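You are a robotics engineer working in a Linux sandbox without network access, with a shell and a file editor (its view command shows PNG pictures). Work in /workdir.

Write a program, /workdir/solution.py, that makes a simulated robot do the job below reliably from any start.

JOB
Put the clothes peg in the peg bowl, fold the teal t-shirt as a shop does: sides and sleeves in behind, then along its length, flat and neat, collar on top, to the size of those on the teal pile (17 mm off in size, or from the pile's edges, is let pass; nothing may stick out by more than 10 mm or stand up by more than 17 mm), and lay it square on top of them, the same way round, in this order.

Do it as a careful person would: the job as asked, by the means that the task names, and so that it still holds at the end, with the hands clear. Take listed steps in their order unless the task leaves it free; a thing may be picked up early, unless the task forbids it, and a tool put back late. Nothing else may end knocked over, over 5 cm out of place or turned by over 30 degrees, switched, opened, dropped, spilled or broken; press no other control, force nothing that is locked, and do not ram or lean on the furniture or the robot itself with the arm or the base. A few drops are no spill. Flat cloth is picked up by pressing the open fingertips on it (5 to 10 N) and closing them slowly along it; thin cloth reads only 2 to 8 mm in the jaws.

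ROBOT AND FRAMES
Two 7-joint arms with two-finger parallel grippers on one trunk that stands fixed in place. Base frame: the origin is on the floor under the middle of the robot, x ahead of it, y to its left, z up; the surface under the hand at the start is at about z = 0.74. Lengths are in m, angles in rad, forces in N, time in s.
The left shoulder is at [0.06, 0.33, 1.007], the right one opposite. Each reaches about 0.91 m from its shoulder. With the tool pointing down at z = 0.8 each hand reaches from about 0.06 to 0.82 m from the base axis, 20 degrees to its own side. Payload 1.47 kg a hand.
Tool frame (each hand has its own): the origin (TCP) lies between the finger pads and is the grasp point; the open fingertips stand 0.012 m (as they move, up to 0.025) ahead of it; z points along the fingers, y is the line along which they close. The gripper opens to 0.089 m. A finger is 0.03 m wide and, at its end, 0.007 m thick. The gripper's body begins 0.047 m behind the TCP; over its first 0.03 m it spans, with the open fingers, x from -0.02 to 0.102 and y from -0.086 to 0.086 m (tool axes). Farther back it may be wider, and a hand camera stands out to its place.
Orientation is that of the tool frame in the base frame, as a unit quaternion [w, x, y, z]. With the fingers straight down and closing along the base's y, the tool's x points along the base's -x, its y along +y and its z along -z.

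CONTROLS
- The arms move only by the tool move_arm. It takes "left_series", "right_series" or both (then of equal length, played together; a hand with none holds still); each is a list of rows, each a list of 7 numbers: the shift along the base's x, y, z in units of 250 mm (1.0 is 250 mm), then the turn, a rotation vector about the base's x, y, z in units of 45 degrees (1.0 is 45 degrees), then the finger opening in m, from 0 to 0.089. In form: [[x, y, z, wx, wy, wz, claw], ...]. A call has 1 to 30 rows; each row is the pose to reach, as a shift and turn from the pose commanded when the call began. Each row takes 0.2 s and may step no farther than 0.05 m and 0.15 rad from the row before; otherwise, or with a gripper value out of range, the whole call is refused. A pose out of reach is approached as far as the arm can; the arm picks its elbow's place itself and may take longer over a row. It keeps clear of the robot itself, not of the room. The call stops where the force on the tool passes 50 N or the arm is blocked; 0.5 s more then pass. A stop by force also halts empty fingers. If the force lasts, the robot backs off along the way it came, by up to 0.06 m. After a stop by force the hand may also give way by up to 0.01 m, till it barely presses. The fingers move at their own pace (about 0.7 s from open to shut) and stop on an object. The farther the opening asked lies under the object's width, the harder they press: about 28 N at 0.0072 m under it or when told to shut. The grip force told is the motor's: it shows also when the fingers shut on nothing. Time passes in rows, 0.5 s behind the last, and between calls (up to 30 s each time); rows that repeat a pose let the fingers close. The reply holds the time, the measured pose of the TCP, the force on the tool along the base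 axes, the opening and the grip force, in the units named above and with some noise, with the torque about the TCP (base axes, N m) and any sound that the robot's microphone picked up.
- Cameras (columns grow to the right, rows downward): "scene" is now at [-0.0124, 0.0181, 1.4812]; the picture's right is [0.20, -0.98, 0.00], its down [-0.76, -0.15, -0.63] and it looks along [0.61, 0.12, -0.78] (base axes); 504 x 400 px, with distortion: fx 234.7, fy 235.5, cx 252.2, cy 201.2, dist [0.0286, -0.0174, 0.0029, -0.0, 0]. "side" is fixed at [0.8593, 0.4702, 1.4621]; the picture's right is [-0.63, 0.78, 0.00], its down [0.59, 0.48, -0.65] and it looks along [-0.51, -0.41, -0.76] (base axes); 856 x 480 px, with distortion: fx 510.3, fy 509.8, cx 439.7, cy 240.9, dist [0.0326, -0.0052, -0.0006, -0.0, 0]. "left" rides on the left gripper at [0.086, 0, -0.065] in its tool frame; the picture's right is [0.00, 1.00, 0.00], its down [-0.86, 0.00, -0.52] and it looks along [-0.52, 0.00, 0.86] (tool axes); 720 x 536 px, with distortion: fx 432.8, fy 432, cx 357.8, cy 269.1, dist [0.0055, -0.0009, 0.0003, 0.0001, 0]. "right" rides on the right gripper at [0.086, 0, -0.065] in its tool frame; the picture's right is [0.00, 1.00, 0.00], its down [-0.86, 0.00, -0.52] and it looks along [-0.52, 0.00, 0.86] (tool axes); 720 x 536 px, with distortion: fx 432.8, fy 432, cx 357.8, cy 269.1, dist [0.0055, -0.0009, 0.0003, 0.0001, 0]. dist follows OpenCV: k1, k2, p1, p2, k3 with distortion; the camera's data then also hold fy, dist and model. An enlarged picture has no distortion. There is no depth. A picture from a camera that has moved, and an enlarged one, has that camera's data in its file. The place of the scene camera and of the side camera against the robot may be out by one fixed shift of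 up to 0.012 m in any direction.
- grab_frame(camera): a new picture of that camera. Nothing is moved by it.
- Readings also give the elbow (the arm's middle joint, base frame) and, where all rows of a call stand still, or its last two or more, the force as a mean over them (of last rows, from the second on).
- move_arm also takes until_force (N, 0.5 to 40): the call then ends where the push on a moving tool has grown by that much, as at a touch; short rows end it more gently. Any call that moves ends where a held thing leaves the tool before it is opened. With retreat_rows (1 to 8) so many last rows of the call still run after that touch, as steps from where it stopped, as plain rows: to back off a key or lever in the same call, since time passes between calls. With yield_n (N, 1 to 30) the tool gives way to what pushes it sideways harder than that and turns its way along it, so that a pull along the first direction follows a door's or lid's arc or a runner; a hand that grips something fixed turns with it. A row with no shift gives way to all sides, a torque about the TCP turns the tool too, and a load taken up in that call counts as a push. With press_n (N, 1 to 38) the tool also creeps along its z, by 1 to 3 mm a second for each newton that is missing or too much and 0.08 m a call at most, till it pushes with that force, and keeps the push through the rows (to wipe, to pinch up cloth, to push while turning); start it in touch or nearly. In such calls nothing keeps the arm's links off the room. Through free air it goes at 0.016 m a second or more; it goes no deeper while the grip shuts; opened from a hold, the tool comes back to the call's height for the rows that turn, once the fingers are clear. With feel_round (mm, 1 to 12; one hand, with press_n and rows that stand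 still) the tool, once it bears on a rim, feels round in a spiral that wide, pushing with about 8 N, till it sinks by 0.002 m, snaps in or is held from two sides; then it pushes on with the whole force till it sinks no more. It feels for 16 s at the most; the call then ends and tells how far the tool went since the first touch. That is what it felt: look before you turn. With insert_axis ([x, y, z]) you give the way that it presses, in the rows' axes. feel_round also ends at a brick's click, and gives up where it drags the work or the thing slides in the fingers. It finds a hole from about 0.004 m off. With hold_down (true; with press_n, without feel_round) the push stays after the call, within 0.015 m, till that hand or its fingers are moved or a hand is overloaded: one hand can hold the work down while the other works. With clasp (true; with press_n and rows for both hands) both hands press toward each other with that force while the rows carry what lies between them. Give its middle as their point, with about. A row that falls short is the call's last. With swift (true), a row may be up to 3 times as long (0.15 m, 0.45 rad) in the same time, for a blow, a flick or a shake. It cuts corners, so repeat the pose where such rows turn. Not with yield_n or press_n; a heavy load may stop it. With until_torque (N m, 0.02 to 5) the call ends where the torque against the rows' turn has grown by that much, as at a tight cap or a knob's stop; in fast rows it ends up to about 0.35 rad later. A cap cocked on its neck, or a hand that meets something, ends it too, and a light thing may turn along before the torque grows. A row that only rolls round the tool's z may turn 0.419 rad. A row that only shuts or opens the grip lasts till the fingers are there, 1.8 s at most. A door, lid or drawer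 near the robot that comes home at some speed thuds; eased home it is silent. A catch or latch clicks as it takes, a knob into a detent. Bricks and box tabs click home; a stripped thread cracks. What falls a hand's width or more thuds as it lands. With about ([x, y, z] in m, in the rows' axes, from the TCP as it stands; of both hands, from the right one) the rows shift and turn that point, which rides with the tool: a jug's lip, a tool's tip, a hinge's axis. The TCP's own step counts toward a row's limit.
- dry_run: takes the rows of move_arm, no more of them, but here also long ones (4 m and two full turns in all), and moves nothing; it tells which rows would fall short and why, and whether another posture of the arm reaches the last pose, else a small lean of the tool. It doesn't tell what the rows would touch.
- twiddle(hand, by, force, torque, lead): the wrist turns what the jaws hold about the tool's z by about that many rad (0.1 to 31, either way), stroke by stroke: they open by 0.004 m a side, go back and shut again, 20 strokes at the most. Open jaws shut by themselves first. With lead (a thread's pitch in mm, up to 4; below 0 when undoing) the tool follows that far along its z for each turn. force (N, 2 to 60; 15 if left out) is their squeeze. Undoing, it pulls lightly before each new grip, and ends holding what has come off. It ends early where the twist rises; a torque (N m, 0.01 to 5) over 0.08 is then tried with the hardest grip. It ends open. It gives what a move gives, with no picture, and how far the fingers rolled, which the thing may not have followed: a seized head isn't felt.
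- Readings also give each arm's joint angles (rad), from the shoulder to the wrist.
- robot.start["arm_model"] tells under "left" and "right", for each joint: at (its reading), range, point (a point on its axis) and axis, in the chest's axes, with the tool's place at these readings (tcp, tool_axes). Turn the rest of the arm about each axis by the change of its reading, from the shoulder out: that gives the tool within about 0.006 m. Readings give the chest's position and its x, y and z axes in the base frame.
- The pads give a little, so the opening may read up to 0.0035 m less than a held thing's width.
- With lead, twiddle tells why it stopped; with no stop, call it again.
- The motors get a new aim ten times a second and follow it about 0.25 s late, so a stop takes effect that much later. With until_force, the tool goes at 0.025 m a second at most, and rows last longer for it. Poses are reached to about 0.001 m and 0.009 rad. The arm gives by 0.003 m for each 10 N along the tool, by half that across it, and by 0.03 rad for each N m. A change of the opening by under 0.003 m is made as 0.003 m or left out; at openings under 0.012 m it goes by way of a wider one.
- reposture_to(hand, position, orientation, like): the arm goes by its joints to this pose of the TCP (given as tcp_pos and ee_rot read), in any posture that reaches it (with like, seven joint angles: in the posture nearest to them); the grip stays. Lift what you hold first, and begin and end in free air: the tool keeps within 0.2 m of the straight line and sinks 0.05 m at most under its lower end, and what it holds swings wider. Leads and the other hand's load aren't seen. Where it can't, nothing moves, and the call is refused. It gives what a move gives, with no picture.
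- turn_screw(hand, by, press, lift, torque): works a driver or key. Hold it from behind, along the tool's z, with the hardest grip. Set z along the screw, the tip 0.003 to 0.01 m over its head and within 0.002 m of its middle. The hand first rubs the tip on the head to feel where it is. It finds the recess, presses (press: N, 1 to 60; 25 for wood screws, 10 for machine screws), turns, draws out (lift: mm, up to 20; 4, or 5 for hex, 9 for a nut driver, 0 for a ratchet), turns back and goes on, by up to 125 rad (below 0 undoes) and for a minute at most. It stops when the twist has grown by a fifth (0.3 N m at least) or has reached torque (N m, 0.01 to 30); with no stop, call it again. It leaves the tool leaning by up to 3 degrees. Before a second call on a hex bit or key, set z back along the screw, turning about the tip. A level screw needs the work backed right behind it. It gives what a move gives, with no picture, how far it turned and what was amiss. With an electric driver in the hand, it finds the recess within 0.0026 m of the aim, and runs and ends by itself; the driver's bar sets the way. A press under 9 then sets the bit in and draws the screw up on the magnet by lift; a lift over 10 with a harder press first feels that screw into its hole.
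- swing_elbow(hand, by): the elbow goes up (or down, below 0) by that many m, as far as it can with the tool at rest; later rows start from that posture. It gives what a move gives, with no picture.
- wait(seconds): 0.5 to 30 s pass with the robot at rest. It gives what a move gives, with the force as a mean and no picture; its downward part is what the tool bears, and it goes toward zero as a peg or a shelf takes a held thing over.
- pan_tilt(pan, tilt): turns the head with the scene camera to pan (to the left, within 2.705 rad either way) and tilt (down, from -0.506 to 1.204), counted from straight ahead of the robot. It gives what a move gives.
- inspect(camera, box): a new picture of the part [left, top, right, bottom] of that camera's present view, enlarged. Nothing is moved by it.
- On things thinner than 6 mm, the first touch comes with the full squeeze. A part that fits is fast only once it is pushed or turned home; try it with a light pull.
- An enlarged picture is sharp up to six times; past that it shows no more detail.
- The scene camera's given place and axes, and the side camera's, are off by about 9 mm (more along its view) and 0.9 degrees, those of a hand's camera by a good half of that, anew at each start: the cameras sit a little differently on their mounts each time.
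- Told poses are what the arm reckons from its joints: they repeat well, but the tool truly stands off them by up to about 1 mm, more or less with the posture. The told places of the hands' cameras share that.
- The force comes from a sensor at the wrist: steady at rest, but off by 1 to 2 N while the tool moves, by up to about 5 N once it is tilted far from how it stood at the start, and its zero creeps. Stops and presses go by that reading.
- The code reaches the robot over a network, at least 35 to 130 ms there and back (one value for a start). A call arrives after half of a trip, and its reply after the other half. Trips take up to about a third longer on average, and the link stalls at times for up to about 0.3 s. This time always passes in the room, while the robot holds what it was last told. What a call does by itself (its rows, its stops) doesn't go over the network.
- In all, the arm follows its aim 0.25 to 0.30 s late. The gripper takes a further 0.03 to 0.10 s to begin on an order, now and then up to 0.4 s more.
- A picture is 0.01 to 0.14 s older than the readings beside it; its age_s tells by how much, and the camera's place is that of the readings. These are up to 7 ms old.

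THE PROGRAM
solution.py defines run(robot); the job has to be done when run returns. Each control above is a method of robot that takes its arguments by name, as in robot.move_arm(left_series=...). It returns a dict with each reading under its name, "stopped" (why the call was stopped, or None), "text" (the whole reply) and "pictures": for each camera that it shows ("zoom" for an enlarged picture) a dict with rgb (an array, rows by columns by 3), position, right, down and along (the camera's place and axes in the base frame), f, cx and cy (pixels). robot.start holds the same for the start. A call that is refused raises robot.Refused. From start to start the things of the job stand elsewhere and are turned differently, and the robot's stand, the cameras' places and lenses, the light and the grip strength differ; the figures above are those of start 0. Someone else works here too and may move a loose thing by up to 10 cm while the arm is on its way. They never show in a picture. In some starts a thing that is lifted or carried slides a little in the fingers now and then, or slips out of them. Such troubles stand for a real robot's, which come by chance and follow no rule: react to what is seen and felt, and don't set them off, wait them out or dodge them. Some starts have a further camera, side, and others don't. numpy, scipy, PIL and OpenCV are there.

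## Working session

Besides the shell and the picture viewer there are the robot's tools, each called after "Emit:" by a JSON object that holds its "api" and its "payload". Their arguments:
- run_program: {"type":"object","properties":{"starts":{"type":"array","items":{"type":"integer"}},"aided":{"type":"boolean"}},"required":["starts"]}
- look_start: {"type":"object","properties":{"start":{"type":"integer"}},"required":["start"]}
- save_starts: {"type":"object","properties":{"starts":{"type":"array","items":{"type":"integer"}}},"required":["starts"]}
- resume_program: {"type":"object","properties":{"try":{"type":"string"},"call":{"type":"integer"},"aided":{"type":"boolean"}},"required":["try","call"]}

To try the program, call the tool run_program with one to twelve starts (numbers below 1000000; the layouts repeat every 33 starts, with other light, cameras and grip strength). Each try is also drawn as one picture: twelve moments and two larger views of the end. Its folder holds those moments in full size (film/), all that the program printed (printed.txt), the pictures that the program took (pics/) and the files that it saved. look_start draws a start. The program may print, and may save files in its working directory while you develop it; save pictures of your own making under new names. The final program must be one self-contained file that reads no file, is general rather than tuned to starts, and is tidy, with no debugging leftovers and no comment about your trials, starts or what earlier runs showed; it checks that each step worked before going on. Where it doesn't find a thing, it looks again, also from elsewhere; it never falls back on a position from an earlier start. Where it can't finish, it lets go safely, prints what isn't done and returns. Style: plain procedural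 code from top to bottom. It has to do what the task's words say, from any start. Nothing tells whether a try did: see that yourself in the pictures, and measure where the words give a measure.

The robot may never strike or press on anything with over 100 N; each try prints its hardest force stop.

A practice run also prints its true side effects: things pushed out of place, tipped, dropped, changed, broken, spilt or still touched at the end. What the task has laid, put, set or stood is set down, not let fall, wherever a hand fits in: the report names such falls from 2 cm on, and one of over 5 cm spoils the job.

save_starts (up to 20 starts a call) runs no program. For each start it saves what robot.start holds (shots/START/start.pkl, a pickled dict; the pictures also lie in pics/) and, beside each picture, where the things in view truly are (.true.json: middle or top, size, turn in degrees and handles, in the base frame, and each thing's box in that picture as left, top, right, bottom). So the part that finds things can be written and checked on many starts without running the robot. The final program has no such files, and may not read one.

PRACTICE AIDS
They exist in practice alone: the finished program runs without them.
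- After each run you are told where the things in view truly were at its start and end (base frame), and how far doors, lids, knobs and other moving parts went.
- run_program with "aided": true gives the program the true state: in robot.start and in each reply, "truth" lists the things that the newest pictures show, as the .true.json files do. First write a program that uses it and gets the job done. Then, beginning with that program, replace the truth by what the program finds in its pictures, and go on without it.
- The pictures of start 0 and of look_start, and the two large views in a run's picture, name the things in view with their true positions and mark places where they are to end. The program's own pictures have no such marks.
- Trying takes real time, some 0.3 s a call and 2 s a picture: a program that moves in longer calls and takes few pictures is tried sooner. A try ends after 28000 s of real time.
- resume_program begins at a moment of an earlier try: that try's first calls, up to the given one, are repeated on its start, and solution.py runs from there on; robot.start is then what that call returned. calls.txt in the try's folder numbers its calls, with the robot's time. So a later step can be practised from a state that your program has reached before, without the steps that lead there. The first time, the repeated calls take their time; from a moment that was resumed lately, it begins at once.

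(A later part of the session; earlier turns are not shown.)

```bash
cd /workdir && cat src/a_base.py src/b_see.py
```

```text
"""Put the clothes peg in its bowl, fold the teal t-shirt and lay it on the pile.

Lengths are in metres, angles in degrees. A heading is a direction on the table, counted from +x toward +y.
"""
from types import SimpleNamespace

import cv2
import numpy as np
from scipy import ndimage
from scipy.optimize import least_squares
from scipy.spatial import cKDTree
from scipy.spatial.transform import Rotation

HANDS = ("left", "right")
SIDE = {"left": 1, "right": -1}
SHOULDER = {hand: np.array([0.06, 0.33 * SIDE[hand], 1.007]) for hand in HANDS}
WRIST_NEAR, WRIST_FAR = 0.235, 0.628        # usable distance from shoulder to wrist
CAMERA_AT = np.array([0.086, 0.0, -0.065])  # hand camera in the tool frame
CAMERA_PITCH = 31.2
TIP = 0.024                                 # fingertips ahead of the TCP, jaws near shut
OPEN = 0.089
TABLE_Z = 0.74
UP = np.array([0.0, 0.0, 1.0])

PILE_HEIGHT, BOWL_HEIGHT, BOWL_RADIUS = 0.042, 0.044, 0.063

ME = SimpleNamespace(robot=None, now=None, claw=None, mount={}, wood={}, table=None, bowl=None, pile=None)


class Unfinished(Exception):
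    """A step of the job that could not be done."""


# ---------------------------------------------------------------- geometry

def toward(heading):
    return np.array([np.cos(np.radians(heading)), np.sin(np.radians(heading))])


def heading_of(vector):
    return float(np.degrees(np.arctan2(vector[1], vector[0])))


def wrap(angle, period=360):
    return (angle + period / 2) % period - period / 2


def length(vector):
    return np.linalg.norm(vector, axis=-1)


def at(xy, height):
    """The point that high above the table."""
    return np.array([xy[0], xy[1], TABLE_Z + height])


def to_world(frame, points):
    """Frames are (x, y, heading); their own axes run along the heading and to its left."""
    axes = np.array([toward(frame[2]), toward(frame[2] + 90)])
    return np.asarray(points) @ axes + frame[:2]


def to_frame(frame, points):
    axes = np.array([toward(frame[2]), toward(frame[2] + 90)])
    return (np.asarray(points)[..., :2] - frame[:2]) @ axes.T


def spin(angle):
    return Rotation.from_euler("z", angle, degrees=True)


def swing(heading, angle):
    """The turn that swings hanging fingertips toward a heading."""
    return Rotation.from_rotvec(np.radians(angle) * np.append(toward(heading - 90), 0))


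def down(yaw, pitch=0.0):
    """Fingers down, closing across yaw, with the camera on that side and the tips swung toward it."""
    return swing(yaw, pitch) * spin(yaw) * Rotation.from_euler("x", 180, degrees=True)


# ---------------------------------------------------------------- arms

def other(hand):
    return HANDS[hand == "left"]


def bearing(hand, point):
    return heading_of(np.asarray(point)[:2] - SHOULDER[hand][:2])


def distance(hand, point):
    return length(np.asarray(point)[..., :2] - SHOULDER[hand][:2])


def wrist_span(hand, tip, turn):
    axis = turn.apply(UP)
    arm = tip - (0.247 + TIP) * axis - SHOULDER[hand]
    along = arm @ axis
    return np.hypot(along, length(arm - along * axis) - 0.076)


def leaned(hand, tip, turn, most=85):
    """The tool's turn, leaned along the arm as little as brings the fingertips within reach."""
    heading = bearing(hand, tip)
    for angle in np.arange(0, most + 1, 2):
        tried = swing(heading, angle) * turn
        if wrist_span(hand, tip, tried) <= WRIST_FAR:
            break
    return tried


def easy_yaw(hand, point, yaw):
    """Of the two yaws with the same closing line, the one with the camera away from the shoulder."""
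    heading = bearing(hand, point)
    return heading + wrap(yaw - heading, 180)


def command(name, **arguments):
    reply = getattr(ME.robot, name)(**arguments)
    if "left_tcp_pos" in reply:
        ME.now = reply
    return reply


def turn_of(hand):
    w, x, y, z = ME.now[hand + "_ee_rot"]
    return Rotation.from_quat([x, y, z, w])


def tip_of(hand):
    return np.array(ME.now[hand + "_tcp_pos"]) + TIP * turn_of(hand).apply(UP)


def force_on(hand):
    return np.array(ME.now[hand + "_contact_force"])


def jaws(hand):
    return ME.now[hand + "_grip_width"]


def pose(tip=None, turn=None, claw=None):
    """A way point of the fingertips; what is left out stays as it was."""
    return tip, turn, claw


def rows_for(ways, step, turn_step):
    """Cut each hand's way points into equally many rows of (TCP, turn, opening)."""
    last = {hand: (tip_of(hand), turn_of(hand), ME.claw[hand]) for hand in ways}
    rows = {hand: [] for hand in ways}
    for index in range(max(map(len, ways.values()))):
        goal, count = {}, 1
        for hand, way in ways.items():
            given = way[min(index, len(way) - 1)]
            goal[hand] = [old if new is None else new for old, new in zip(last[hand], given)]
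            angle = (goal[hand][1] * last[hand][1].inv()).magnitude()
            shift = length(goal[hand][0] - last[hand][0]) + TIP * angle
            count = max(count, int(np.ceil(shift / step)), int(np.ceil(angle / turn_step)))
        for hand in ways:
            (tip0, turn0, _), (tip1, turn1, claw) = last[hand], goal[hand]
            rotation = (turn1 * turn0.inv()).as_rotvec()
            for part in np.arange(1, count + 1) / count:
                turn = Rotation.from_rotvec(rotation * part) * turn0
                rows[hand].append((tip0 + (tip1 - tip0) * part - TIP * turn.apply(UP), turn, claw))
        last = goal
    return rows


def move(ways, step=0.042, **options):
    """Run the fingertips of one or both hands through way points. True if they all arrive."""
    rows = rows_for(ways, step, 0.38 if options.get("swift") else 0.135)
    for first in range(0, len(next(iter(rows.values()))), 30):
        series = {}
        for hand in ways:
            origin, back = np.array(ME.now[hand + "_tcp_pos"]), turn_of(hand).inv()
            part = rows[hand][first:first + 30]
            series[hand + "_series"] = [
                [*map(float, (tcp - origin) / 0.25), *map(float, (turn * back).as_rotvec() / (np.pi / 4)), float(claw)]
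                for tcp, turn, claw in part]
            ME.claw[hand] = part[-1][2]
        reply = command("move_arm", **series, **options)
        if reply["stopped"] or "out of reach" in reply["text"]:
            return False
    return True


def travel(hand, tip, turn):
    """Go through free air to a pose, arriving with the elbow up and all joints far from their ends."""
    sign, heading = -SIDE[hand], bearing(hand, tip)
    roll = wrap(heading - heading_of((swing(heading, -lean_of(turn, heading)) * turn).apply([1, 0, 0])))
    like = [sign * np.radians(heading), 0.0, 0.0, 1.4, 0.0, 1.4, sign * np.radians(roll)]
    x, y, z, w = map(float, turn.as_quat())
    try:
        reply = command("reposture_to", hand=hand, position=[*map(float, tip - TIP * turn.apply(UP))],
                        orientation=[w, x, y, z], like=[*map(float, like)])
        if not reply["stopped"]:
            return True
    except ME.robot.Refused:
        pass
    return move({hand: [pose(tip, turn)]})


def lean_of(turn, heading):
    axis = turn.apply(UP)
    return np.degrees(np.arctan2(axis[:2] @ toward(heading), -axis[2]))


def parking(hand):
    return np.array([0.22, 0.60 * SIDE[hand]])


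def park(hand):
    """Stand a hand beside the robot, out of the way and out of the head's view."""
    travel(hand, at(parking(hand), 0.27), down(45 * SIDE[hand]))


# ---------------------------------------------------------------- pictures

def picture(camera):
    """A new picture, with a hand camera's place corrected for how it sits on its mount."""
    return remounted(camera, ME.robot.grab_frame(camera=camera)["pictures"][camera], ME.mount.get(camera, np.zeros(6)))


def remounted(camera, told, error):
    axes = np.array([told["right"], told["down"], told["along"]])
    lens = np.array([[told["f"], 0, told["cx"]], [0, told.get("fy", told["f"]), told["cy"]], [0, 0, 1]])
    return SimpleNamespace(camera=camera, told=told, rgb=told["rgb"], lens=lens,
                           dist=np.array(told.get("dist", np.zeros(5)), float),
                           place=np.array(told["position"]) + error[:3] @ axes,
                           axes=Rotation.from_rotvec(error[3:]).as_matrix().T @ axes)


def project(view, points):
    local = (np.asarray(points) - view.place) @ view.axes.T
    depth = np.maximum(local[..., 2], 1e-3)
    x, y = np.clip(local[..., 0] / depth, -1.6, 1.6), np.clip(local[..., 1] / depth, -1.6, 1.6)
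    k1, k2, p1, p2, k3 = view.dist
    r2 = x * x + y * y
    gain = 1 + r2 * (k1 + r2 * (k2 + r2 * k3))
    bent = np.stack([x * gain + 2 * p1 * x * y + p2 * (r2 + 2 * x * x),
                     y * gain + 2 * p2 * x * y + p1 * (r2 + 2 * y * y)], -1)
    return bent * np.diag(view.lens)[:2] + view.lens[:2, 2]


def rays(view, pixels):
    flat = cv2.undistortPoints(np.asarray(pixels, float).reshape(-1, 1, 2), view.lens, view.dist).reshape(-1, 2)
    return np.column_stack([flat, np.ones(len(flat))]) @ view.axes


def on_level(view, pixels, height):
    """Where pixels lie on a level that high above the table."""
    ray = rays(view, pixels)
    return (view.place + ray * (TABLE_Z + height - view.place[2]) / ray[:, 2:])[:, :2]


def look(hand, spot, yaw=None, height=0.48):
    """A picture from above a spot, the hand camera looking straight down if the arm reaches that."""
    yaw = bearing(hand, spot) if yaw is None else yaw
    heading = bearing(hand, spot)
    for slant in range(0, 50, 4):
        turn = swing(heading, slant) * down(yaw, CAMERA_PITCH)
        camera = at(spot, 0) - height * swing(heading, slant).apply(-UP)
        tip = camera + turn.apply(TIP * UP - CAMERA_AT)
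        if wrist_span(hand, tip, turn) <= WRIST_FAR:
            break
    travel(hand, tip, turn)
    if ME.claw[hand] < OPEN:
        move({hand: [pose(claw=OPEN)]})
    return picture(hand)


def begin(robot):
    ME.robot, ME.now, ME.mount, ME.wood = robot, robot.start, {}, {}
    ME.claw = {hand: jaws(hand) for hand in HANDS}


# ---------------------------------------------------------------- seeing

def tints(view):
    """Per pixel: how much greener, bluer and brighter than the table's wood it is, as logarithms."""
    logs = np.log(cv2.GaussianBlur(view.rgb.astype(np.float32), (0, 0), 0.7) + 6)
    tint = np.dstack([logs[..., 1] - logs[..., 0], logs[..., 2] - logs[..., 0], logs.mean(2)])
    pixels = np.mgrid[:tint.shape[1]:6, :tint.shape[0]:6].reshape(2, -1).T
    ahead = pixels[length(on_level(view, pixels, 0) - [0.65, 0.15]) < 0.45]
    warm = tint[ahead[:, 1], ahead[:, 0]]
    warm = warm[(warm[:, 1] < -0.08) & (warm[:, 1] < warm[:, 0] - 0.07) & (warm[:, 2] > 3.9)]
    if len(warm) > 300:
        warm = warm[warm[:, 1] < np.percentile(warm[:, 1], 30) + 0.12]
        ME.wood[view.camera] = np.median(warm[warm[:, 2] >= np.percentile(warm[:, 2], 35)], axis=0)
    return tint - ME.wood.get(view.camera, np.float32([-0.15, -0.38, 5.0]))


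def unhidden(view):
    """The pixels that a hand camera's own open fingers leave free, or all pixels of the head camera."""
    rows, columns = np.indices(view.rgb.shape[:2])
    if view.camera not in HANDS:
        return rows >= 0
    x, y = (columns - view.lens[0, 2]) / view.lens[0, 0], (rows - view.lens[1, 2]) / view.lens[1, 1]
    return (y < 0.17) | (np.abs(x) < 0.39) | (np.abs(x) > 0.68 + 0.6 * (y - 0.17))


def plan_view(view, middle, reach, cell, height=0.0):
    """The picture as a square map round a spot: tints, and which cells show teal cloth, white, or anything."""
    steps = np.arange(-reach, reach, cell)
    points = np.stack(np.meshgrid(middle[0] + steps, middle[1] + steps, [TABLE_Z + height], indexing="ij"), -1)[:, :, 0]
    pixels = project(view, points).astype(np.float32)
    tint = cv2.remap(tints(view), pixels, None, cv2.INTER_LINEAR)
    seen = cv2.remap(unhidden(view).astype(np.float32), pixels, None, cv2.INTER_LINEAR) > 0.99
    green, blue, bright = np.moveaxis(tint, 2, 0)
    return SimpleNamespace(xy=points[..., :2], cell=cell, seen=seen, green=green, blue=blue, bright=bright,
                           teal=seen & (green > 0.47) & (blue > 0.6),
                           white=seen & (green > 0.05) & (green <= 0.47) & (blue > 0.2) & (bright > -0.5),
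                           wood=seen & (np.abs(green) < 0.09) & (np.abs(blue) < 0.2) & (bright > -0.6))


def disc(radius):
    return cv2.getStructuringElement(cv2.MORPH_ELLIPSE, (2 * int(round(radius)) + 1,) * 2)


def opened(mask, radius):
    return cv2.morphologyEx(mask.astype(np.uint8), cv2.MORPH_OPEN, disc(radius)) > 0


def closed(mask, radius):
    return cv2.morphologyEx(mask.astype(np.uint8), cv2.MORPH_CLOSE, disc(radius)) > 0


def grown(mask, radius):
    return cv2.dilate(mask.astype(np.uint8), disc(radius)) > 0


def blobs(mask, cell, least):
    """The connected parts of a mask with at least that area, largest first."""
    count, labels, stats, _ = cv2.connectedComponentsWithStats(mask.astype(np.uint8))
    order = sorted(range(1, count), key=lambda label: -stats[label, cv2.CC_STAT_AREA])
    return [labels == label for label in order if stats[label, cv2.CC_STAT_AREA] * cell ** 2 >= least]


def border(chart, blob):
    cells = max(cv2.findContours(blob.astype(np.uint8), cv2.RETR_EXTERNAL, cv2.CHAIN_APPROX_NONE)[0], key=len)[:, 0]
    return chart.xy[cells[:, 1], cells[:, 0]]


def box(frame, size):
    return SimpleNamespace(frame=np.array(frame, float), size=np.array(size, float))


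def outside(area, points):
    """How far points lie outside a box; below zero inside it."""
    over = np.abs(to_frame(area.frame, points)) - area.size / 2
    return length(np.maximum(over, 0)) + np.minimum(over.max(-1), 0)


def smallest_box(points, heading):
    """The least rectangle round points, with the one of its four headings that is nearest to the given one."""
    angle = cv2.minAreaRect(np.float32(points * 1000))[2]
    frame = np.array([0, 0, heading + wrap(angle - heading, 90)])
    local = to_frame(frame, points)
    return box([*to_world(frame, (local.max(0) + local.min(0)) / 2), frame[2]], np.ptp(local, axis=0))


def find_table(chart):
    tops = blobs(opened(ndimage.binary_fill_holes(closed(chart.wood, 2)), 0.05 / chart.cell), chart.cell, 0.2)
    if not tops:
        return None
    table = smallest_box(chart.xy[tops[0]], 0)
    local = to_frame(table.frame, chart.xy[tops[0]])
    ends = []
    for axis in (0, 1):
        lanes = np.round(local[:, 1 - axis] / 0.02)
        ends.append(np.percentile([(-local[lanes == lane, axis].min(), local[lanes == lane, axis].max())
                                   for lane in np.unique(lanes)], 60, axis=0) * [-1, 1])
    return box([*to_world(table.frame, np.mean(ends, axis=1)), table.frame[2]], np.ptp(ends, axis=1))


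def find_bowl(chart, table, hidden=False):
    """The middle of a round pale patch inside a reddish rim, which may be partly hidden."""
    pale = chart.seen & (chart.blue > 0.16) & (chart.green <= 0.4) & (chart.bright > -0.75)
    for blob in blobs(opened(pale & (outside(table, chart.xy) < 0.03), 0.009 / chart.cell), chart.cell, 0.003):
        edge = border(chart, blob)
        reddish = grown(chart.seen & (chart.green < -0.05) & (chart.blue < 0.05), max(1, 0.004 / chart.cell))
        rim = edge[reddish[tuple(np.round((edge - chart.xy[0, 0]) / chart.cell).astype(int).T)]]
        middle, radius = cv2.minEnclosingCircle(np.float32(edge * 1000))
        circle = np.append(middle, radius) / 1000
        if len(rim) > 0.3 * len(edge):
            circle = least_squares(lambda c: length(rim - c[:2]) - c[2], circle, loss="cauchy", f_scale=0.002).x
        elif chart.cell < 0.003:
            continue
        share = ndimage.binary_fill_holes(blob).sum() * chart.cell ** 2 / (np.pi * circle[2] ** 2)
        if 0.042 < circle[2] < 0.072 and share > (0.4 if hidden else 0.65) \
                and np.median(chart.green[grown(blob, 0.008 / chart.cell) & ~blob]) < 0.1:
            return circle[:2]
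    return None


def find_print(chart, table):
    """The points of the largest white patch that is set in teal cloth."""
    for blob in blobs(opened(chart.white & (outside(table, chart.xy) < 0), 0.004 / chart.cell), chart.cell, 0.0015):
        around = grown(blob, 0.016 / chart.cell) & ~grown(blob, 0.008 / chart.cell)
        if chart.teal[around].mean() > 0.55 and blob.sum() * chart.cell ** 2 < 0.008:
            return chart.xy[blob]
    return None


def pegness(chart):
    """How much darker and yellower than the wood round it each cell is."""
    score = np.where(chart.seen, -chart.blue - 0.6 * chart.bright, 0).astype(np.float32)
    weight = chart.wood.astype(np.float32)
    sigma = 0.025 / chart.cell
    usual = cv2.GaussianBlur(score * weight, (0, 0), sigma) / (cv2.GaussianBlur(weight, (0, 0), sigma) + 1e-3)
    return score - usual


def find_peg(chart, table, bowl):
    """A slim dark bar of a peg's size on the bare table, as a box."""
    bare = (outside(table, chart.xy) < -0.006) & (length(chart.xy - bowl) > 0.066) & chart.seen
    bare &= ~grown(chart.green > 0.25, 0.004 / chart.cell)
    score = np.where(bare, pegness(chart), 0)
    best, peg = 0, None
    for blob in blobs(closed(score > 0.16, 0.004 / chart.cell), chart.cell, 0.0003):
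        points = chart.xy[blob]
        spread, axes = np.linalg.eigh(np.cov(points.T))
        wide, long = np.sqrt(12 * spread)
        worth = np.mean(score[blob] + np.maximum(-chart.blue[blob], 0)) * np.exp(
            -((long - 0.075) / 0.025) ** 2 - ((wide - 0.02) / 0.015) ** 2)
        if worth > max(best, 0.04):
            best, peg = worth, box([*points.mean(0), heading_of(axes[:, 1])], [long, wide])
    return peg
```

```bash
cd /workdir && cat src/c_calib.py src/d_cloth.py src/e_peg.py
```

```text
# ---------------------------------------------------------------- camera mounts

def ray_gaps(first, second, pixels1, pixels2):
    """By how much the rays through paired pixels miss each other at a likely height above the table."""
    gap, lower = (on_level(first, pixels1, height) - on_level(second, pixels2, height) for height in (0.03, 0.005))
    slope = np.column_stack([gap - lower, np.full(len(gap), 0.0003)])
    gap = np.column_stack([gap, np.zeros(len(gap))])
    return gap - slope * (np.sum(gap * slope, 1) / np.sum(slope ** 2, 1))[:, None]


def landmarks(view):
    """Distinct spots in a hand camera's picture that lie on or near the table."""
    grey = np.log(view.rgb.astype(np.float32).mean(2) + 10)
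    grey = np.uint8(np.clip(128 + 250 * (grey - cv2.GaussianBlur(grey, (0, 0), 12)), 0, 255))
    spots, looks = cv2.SIFT_create(2500, contrastThreshold=0.025).detectAndCompute(grey, np.uint8(unhidden(view)))
    return np.array([spot.pt for spot in spots]), looks


def mount_error(views):
    """The shift and turn of a hand camera on its mount that make its pictures agree with each other."""
    found, pairs = [landmarks(view) for view in views], []
    for i in range(len(views)):
        for j in range(i):
            matches = [(a.queryIdx, a.trainIdx) for a, b in cv2.BFMatcher().knnMatch(found[i][1], found[j][1], k=2)
                       if a.distance < 0.8 * b.distance]
            if matches:
                pixels = [found[k][0][index] for k, index in zip((i, j), np.transpose(matches))]
                near = length(on_level(views[i], pixels[0], 0.02) - on_level(views[j], pixels[1], 0.02)) < 0.05
                if near.any():
                    pairs.append((i, j, pixels[0][near], pixels[1][near]))
    if sum(len(pair[2]) for pair in pairs) < 30:
        return None

    def gaps(error):
        fixed = [remounted(view.camera, view.told, error) for view in views]
        return np.vstack([ray_gaps(fixed[i], fixed[j], a, b) for i, j, a, b in pairs])

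    error, usual = np.zeros(6), np.repeat([0.004, 0.007], 3)
    for scale in (0.008, 0.004, 0.002, 0.001, 0.0007, 0.0007):
        weights = 1 / (1 + (length(gaps(error)) / scale) ** 2)
        error = least_squares(lambda e: np.append(gaps(e) * weights[:, None], 0.001 * e / usual), error, x_scale=usual).x
    return error if (weights > 0.5).sum() >= 20 and np.all(np.abs(error) < 4 * usual) else None


# ---------------------------------------------------------------- seeing the shirt

def behind_pile(view, chart):
    """The cells of a map that the pile covers in this picture."""
    drop = view.place[2] - TABLE_Z
    return np.any([outside(ME.pile, chart.xy + (view.place[:2] - chart.xy) * height / drop) < 0.014
                   for height in (0, PILE_HEIGHT)], axis=0)


def shirt_in(chart, near):
    """The patch of teal cloth, with its print, that lies nearest to a spot."""
    cloth = ndimage.binary_fill_holes(closed(chart.teal | (opened(chart.white, 3) & grown(chart.teal, 4)), 1))
    cloth |= chart.white & ndimage.binary_fill_holes(closed(chart.teal, 0.03 / chart.cell))
    parts = blobs(opened(cloth, 0.003 / chart.cell), chart.cell, 0.004)
    return min(parts, key=lambda blob: np.percentile(length(chart.xy[blob] - near), 10)) if parts else None


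def rough_shirt():
    """The shirt's middle as the head camera shows it."""
    for hand in HANDS:
        clear_way(hand)
    for _ in head_views():
        view = picture("scene")
        chart = plan_view(view, ME.table.frame[:2], 0.85, 0.004, 0.015)
        chart.teal &= (outside(ME.table, chart.xy) < 0.01) & (outside(ME.pile, chart.xy) > 0.035)
        parts = blobs(opened(chart.teal, 2), chart.cell, 0.006)
        if parts:
            return chart.xy[parts[0]].mean(0)
    raise Unfinished("the shirt was not found")


def see_shirt(hand, near, yaw=None, height=0.5, level=0.004, whole=True):
    """A map of the shirt from as many pictures as it takes to show all of it, or None."""
    chart, spot = None, near
    for _ in range(4):
        view = look(hand, spot, yaw, height)
        new = plan_view(view, near, 0.6, 0.0015, level)
        new.teal &= ~behind_pile(view, new)
        if chart is not None:
            for name in ("teal", "white", "bright", "seen"):
                setattr(new, name, np.where(chart.seen, getattr(chart, name), getattr(new, name)))
        chart = new
        chart.cloth = shirt_in(chart, near)
        if chart.cloth is None:
            return None
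        cut = blobs(grown(chart.cloth, 4) & ~chart.seen, chart.cell, 0)
        if not cut or not whole:
            break
        spot = chart.xy[cut[0]].mean(0)
    chart.outline = border(chart, chart.cloth)
    chart.points = chart.xy[chart.cloth]
    return chart


def extreme(outline, heading, near=None, within=0.06):
    """The outline's point that lies farthest along a heading, of all or of those round a spot."""
    if near is not None:
        gaps = length(outline - near)
        outline = outline[gaps < max(within, gaps.min() + 0.02)]
    depth = outline @ toward(heading)
    return outline[depth > depth.max() - 0.002].mean(0)


def inward_at(shirt, tip, radius=0.04):
    return heading_of(shirt.points[length(shirt.points - tip) < radius].mean(0) - tip)


# ---------------------------------------------------------------- choosing places

def clearance(points):
    """How far points on the table are from the pile, the bowl and the table's edge."""
    return np.minimum.reduce([outside(ME.pile, points) - 0.01, length(points - ME.bowl) - BOWL_RADIUS,
                              -outside(ME.table, points)])


def best_place(footprint, reaches, headings, near=None):
    """The frame in which a footprint lies clearest and the hands get to their points with least strain.

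    The footprint has rows (along, across, margin), reaches have (hand, along, across, easy distance).
    """
    spots = np.mgrid[0.1:0.95:0.01, -0.7:1.0:0.01].reshape(2, -1).T
    best, footprint = (np.inf, None), np.array(footprint)
    for heading in headings:
        turned = np.array([0, 0, heading])
        spans = np.array([distance(hand, spots + to_world(turned, point)) for hand, *point, _ in reaches])
        strain = np.maximum(spans - np.array([reach[3] for reach in reaches])[:, None], 0.27 - spans)
        tried, strain = spots[strain.max(0) < 0.2], strain[:, strain.max(0) < 0.2]
        if not len(tried):
            continue
        cramp = footprint[:, 2] - clearance(tried[:, None] + to_world(turned, footprint[:, :2]))
        cost = np.exp(strain / 0.03).sum(0) + np.exp(cramp.max(1) / 0.008)
        if near is not None:
            cost += 2 * length(tried - near[:2]) + 0.003 * abs(wrap(heading - near[2]))
        if cost.min() < best[0]:
            best = cost.min(), np.array([*tried[cost.argmin()], heading])
    return best[1]


def oblong(back, front, half, margin):
    return [(along, across, margin) for along in np.linspace(back, front, 8) for across in np.linspace(-half, half, 6)]


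# ---------------------------------------------------------------- handling cloth

class Slipped(Exception):
    """The cloth is not in a hand that should hold it."""


def holds(hand):
    return ME.claw[hand] == 0 and 0.0012 < jaws(hand) < 0.02


def need_hold(*hands):
    if not all(holds(hand) for hand in hands):
        raise Slipped


def pinch(hand, edge, inward, bite=0.022, width=0.04, press=5, height=0.0, turn=None):
    """Set one fingertip on the cloth, that far in from its edge, and shut the other against it."""
    into = np.append(toward(inward), 0)
    tip = at(edge, height + 0.009) + into * (bite - width / 2)
    turn = leaned(hand, tip, turn or down(easy_yaw(hand, edge, inward + 90)))
    travel(hand, tip + 0.11 * UP, turn)
    move({hand: [pose(tip + 0.05 * UP, turn, width), pose(tip + 0.008 * UP)]})
    if press > 3:
        move({hand: [pose(at(tip, -0.008))]}, step=0.01, until_force=3.5)
        tip = tip_of(hand)
    closing = [pose(tip + into * (width - max(gap, 0.004)) / 2, claw=gap) for gap in np.linspace(width, 0, 5)[1:]]
    move({hand: [pose(tip)] * 3 + closing}, press_n=press)
    return holds(hand)


def pinch_tip(hand, tip, inward, bite=0.018, height=0.0):
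    """Pinch a corner of the cloth; far out the jaws close across the arm, along which the tool has to lean."""
    if distance(hand, tip) > 0.68:
        across = inward + wrap(bearing(hand, tip) + 90 - inward, 180)
        tip, inward = tip + 0.008 * toward(inward) - 0.006 * toward(across), across
    return pinch(hand, tip, inward, bite, height=height)


def reaching(hand, xy, height, turn=None, claw=None):
    """A way point with the tool turned as given, or in line with the arm, and leaned as reach asks."""
    tip = at(xy, height)
    return pose(tip, leaned(hand, tip, turn or down(bearing(hand, tip)), 100), claw)


def pair_ways(frame, span, path, turns=None):
    """Way points for both hands side by side, from rows of (along, height, tilt of the tips ahead)."""
    ways = {}
    for hand in HANDS:
        spots = [to_world(frame, [along, SIDE[hand] * span / 2]) for along, _, _ in path]
        turn = turns[hand] if turns else down(bearing(hand, spots[-1]))
        ways[hand] = [reaching(hand, spot, height, swing(frame[2], tilt) * turn)
                      for spot, (_, height, tilt) in zip(spots, path)]
    return ways


def let_go(headings, claw=0.03):
    """Open on the spot and draw the fingers off the cloth, each hand toward its heading."""
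    ways = {}
    for hand, heading in headings.items():
        tip, turn, away = tip_of(hand), turn_of(hand), np.append(toward(heading), 0)
        clear = tip + 0.015 * away - 0.04 * turn.apply(UP)
        ways[hand] = [pose(point, leaned(hand, point, turn), claw) for point in
                      (tip + 0.005 * (away + UP), tip + 0.009 * (away + UP), clear, clear + 0.07 * UP)]
    move(ways, step=0.025)


# ---------------------------------------------------------------- survey

def head_views():
    """Turn the head to one view of the table after another."""
    pan, tilt = ME.robot.start["head pan, tilt"]
    for turn, nod in ((0, 0), (-0.35, 0), (0.35, 0), (0, 0.2)):
        command("pan_tilt", pan=float(pan + turn), tilt=float(min(tilt + nod, 1.2)))
        yield


def head_survey():
    """The table and roughly where the things on it are, as the head camera shows them."""
    for _ in head_views():
        view = picture("scene")
        low, high = (plan_view(view, (0.7, 0.2), 1.2, 0.004, height) for height in (0.0, 0.04))
        table = find_table(low)
        bowl, patch = (None, None) if table is None else (find_bowl(high, table), find_print(high, table))
        if bowl is not None and patch is not None:
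            return table, bowl, patch.mean(0)
    raise Unfinished("the table with the bowl and the pile was not found")


def calibrate(hand, spot):
    """Work out how the hand's camera sits from pictures of one spot, and return these corrected."""
    spot = spot + (SHOULDER[hand][:2] - spot) * max(0, 1 - 0.58 / distance(hand, spot))
    frame, views = np.array([*spot, bearing(hand, spot)]), []
    stands = (((0, 0.07), -65, 0.40), ((-0.13, 0), 0, 0.52), ((0, -0.07), 65, 0.40), ((0.04, 0), 0, 0.32),
              ((-0.05, 0.1), -30, 0.45), ((-0.05, -0.1), 30, 0.45))
    for offset, yaw, height in stands:
        views.append(look(hand, to_world(frame, offset), frame[2] + yaw, height))
        error = mount_error(views) if len(views) >= 4 else None
        if error is not None:
            ME.mount[hand] = error
            break
    return [remounted(hand, view.told, ME.mount.get(hand, np.zeros(6))) for view in views]


def true_front(table, views):
    """The table, moved so that its front edge lies where the hand cameras show it."""
    points = []
    for view in views:
        chart = plan_view(view, view.place[:2], 0.5, 0.003)
        wood = opened(chart.wood, 4)
        edge = wood & grown(opened(chart.seen & ~chart.wood & (chart.green < 0.3), 6), 2)
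        local = to_frame(table.frame, chart.xy[edge])
        points.append(local[np.abs(local[:, 0] + table.size[0] / 2) < 0.04])
    along, across = np.vstack(points).T
    if len(along) < 100:
        return table
    offset, slope = least_squares(lambda line: np.append(line[0] + line[1] * across - along, 0.1 * line[1]),
                                  [np.median(along), 0], loss="cauchy", f_scale=0.003).x
    front = np.array([*to_world(table.frame, [offset, 0]), table.frame[2] - np.degrees(slope)])
    return box([*to_world(front, [table.size[0] / 2, 0]), front[2]], table.size)


def nearer_hand(*points):
    return min(HANDS, key=lambda hand: max(max(distance(hand, p), 1.0 - distance(hand, p) * 1.2) for p in points))


def square_up(outline, heading):
    """The box round an oblong outline, turned to lie along its two long sides."""
    area = smallest_box(outline, heading)
    local = to_frame(area.frame, outline)
    sides = [local[(np.abs(local[:, 0]) < 0.33 * area.size[0]) & (side * local[:, 1] > 0)] for side in (1, -1)]
    frame = area.frame + [0, 0, np.degrees(np.mean([np.polyfit(*side.T, 1)[0] for side in sides]))]
    local = to_frame(frame, outline)
    return box([*to_world(frame, (local.max(0) + local.min(0)) / 2), frame[2]], np.ptp(local, axis=0))


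def measure_pile(near):
    """The top shirt of the pile as a box, headed from its print toward its collar."""
    for attempt in range(5):
        hand = nearer_hand(near)
        view = look(hand, near, None, 0.40 + 0.02 * attempt)
        chart = plan_view(view, near, 0.35, 0.001, PILE_HEIGHT - 0.008)
        patch = find_print(chart, box([*near, 0], [0.5, 0.5]))
        if patch is None:
            near = head_survey()[2]
            continue
        spot = patch.mean(0)
        axis = np.linalg.eigh(np.cov(patch.T))[1][:, 1]
        guess = max((box([*(spot + 0.072 * way), heading_of(way)], [0.22, 0.18]) for way in (axis, -axis)),
                    key=lambda area: chart.teal[outside(area, chart.xy) < 0].mean())
        cloth = opened(closed(chart.teal | chart.white, 2) & (outside(guess, chart.xy) < 0.016), 7)
        pile = square_up(border(chart, blobs(cloth, chart.cell, 0)[0]), guess.frame[2])
        if length(pile.frame[:2] - near) < 0.035 and chart.seen[outside(pile, chart.xy) < 0.004].all():
            return pile
        near = pile.frame[:2]
    raise Unfinished("the pile could not be measured")


def survey():
    for hand in HANDS:
        park(hand)
    table, ME.bowl, patch = head_survey()
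    views = calibrate("right", (patch + ME.bowl) / 2)
    park("right")
    views += calibrate("left", patch + [0, 0.12])
    park("left")
    ME.table = true_front(table, views)
    ME.pile = measure_pile(patch + 0.07 * toward(table.frame[2]))


# ---------------------------------------------------------------- the peg

def clear_way(hand):
    """Park the other hand unless it stands parked."""
    if length(tip_of(other(hand))[:2] - parking(other(hand))) > 0.03:
        park(other(hand))


def spot_bowl(hand):
    """Look at the bowl from above, note its place, and tell whether the peg lies in it."""
    for _ in range(3):
        view = look(hand, ME.bowl - 0.03 * toward(bearing(hand, ME.bowl)), None, 0.38)
        middle = find_bowl(plan_view(view, ME.bowl, 0.25, 0.0015, BOWL_HEIGHT), ME.table)
        if middle is not None:
            ME.bowl = middle
            chart = plan_view(view, middle, 0.06, 0.001, 0.012)
            inside = length(chart.xy - middle) < 0.044
            wooden = inside & (chart.blue < np.percentile(chart.blue[inside], 70) - 0.3)
            return bool(blobs(closed(wooden, 3), chart.cell, 0.0003))
        park(hand)
        ME.bowl = head_survey()[1]
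    raise Unfinished("the bowl was not found")


def spot_peg():
    """Where the peg lies: from the head camera, or else from the hands' cameras over the table."""
    for hand in HANDS:
        clear_way(hand)
    peg = find_peg(plan_view(picture("scene"), ME.table.frame[:2], 0.85, 0.003, 0.006), ME.table, ME.bowl)
    for hand, spot in (("right", (0.45, -0.1)), ("left", (0.45, 0.3)), ("right", (0.5, -0.45)), ("left", (0.5, 0.65))):
        if peg is None:
            clear_way(hand)
            peg = find_peg(plan_view(look(hand, np.array(spot)), spot, 0.45, 0.002, 0.006), ME.table, ME.bowl)
    return peg


def pick_peg(hand, peg):
    """Take the peg across its middle, looking at it once more from close above."""
    for _ in range(4):
        spot = peg.frame[:2]
        turn = leaned(hand, at(spot, 0.003), down(easy_yaw(hand, spot, peg.frame[2])))
        travel(hand, at(spot, 0.13), turn)
        peg = find_peg(plan_view(picture(hand), spot, 0.16, 0.001, 0.008), ME.table, ME.bowl)
        if peg is None:
            return False
        if length(peg.frame[:2] - spot) < 0.03:
            break
    spot = peg.frame[:2]
    turn = leaned(hand, at(spot, 0.003), down(easy_yaw(hand, spot, peg.frame[2])))
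    move({hand: [pose(at(spot, 0.08), turn, 0.036), pose(at(spot, 0.03))]})
    move({hand: [pose(at(spot, 0.0035))]}, step=0.015, until_force=6)
    if tip_of(hand)[2] < TABLE_Z + 0.008:
        move({hand: [pose(claw=0.0)]})
    move({hand: [pose(at(spot, 0.085))]})
    return ME.claw[hand] == 0 and 0.008 < jaws(hand) < 0.024


def set_in_bowl(hand):
    """Carry the held peg over the bowl, lower it till it touches and let go."""
    for _ in range(3):
        spot = ME.bowl
        turn = leaned(hand, at(spot, 0.005), down(bearing(hand, spot)))
        move({hand: [pose(at(spot, 0.085), turn)]})
        middle = find_bowl(plan_view(picture(hand), spot, 0.2, 0.0015, BOWL_HEIGHT), ME.table, hidden=True)
        ME.bowl = middle if middle is not None else head_survey()[1]
        if length(ME.bowl - spot) < 0.02:
            break
    if jaws(hand) > 0.008:
        move({hand: [pose(at(ME.bowl, 0.085)), pose(at(ME.bowl, 0.055))]})
        move({hand: [pose(at(ME.bowl, 0.003))]}, step=0.02, until_force=3)
        move({hand: [pose(claw=0.028)]})
        move({hand: [pose(at(ME.bowl, 0.13))]})


def stow_peg():
    for _ in range(6):
        peg = spot_peg()
        hand = nearer_hand(ME.bowl, ME.bowl if peg is None else peg.frame[:2])
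        clear_way(hand)
        if spot_bowl(hand):
            return
        if peg is not None and pick_peg(hand, peg):
            set_in_bowl(hand)
            if spot_bowl(hand):
                return
        if ME.claw[hand] < OPEN:
            move({hand: [pose(claw=OPEN)]})
        park(hand)
    raise Unfinished("the peg is not in the bowl")
```

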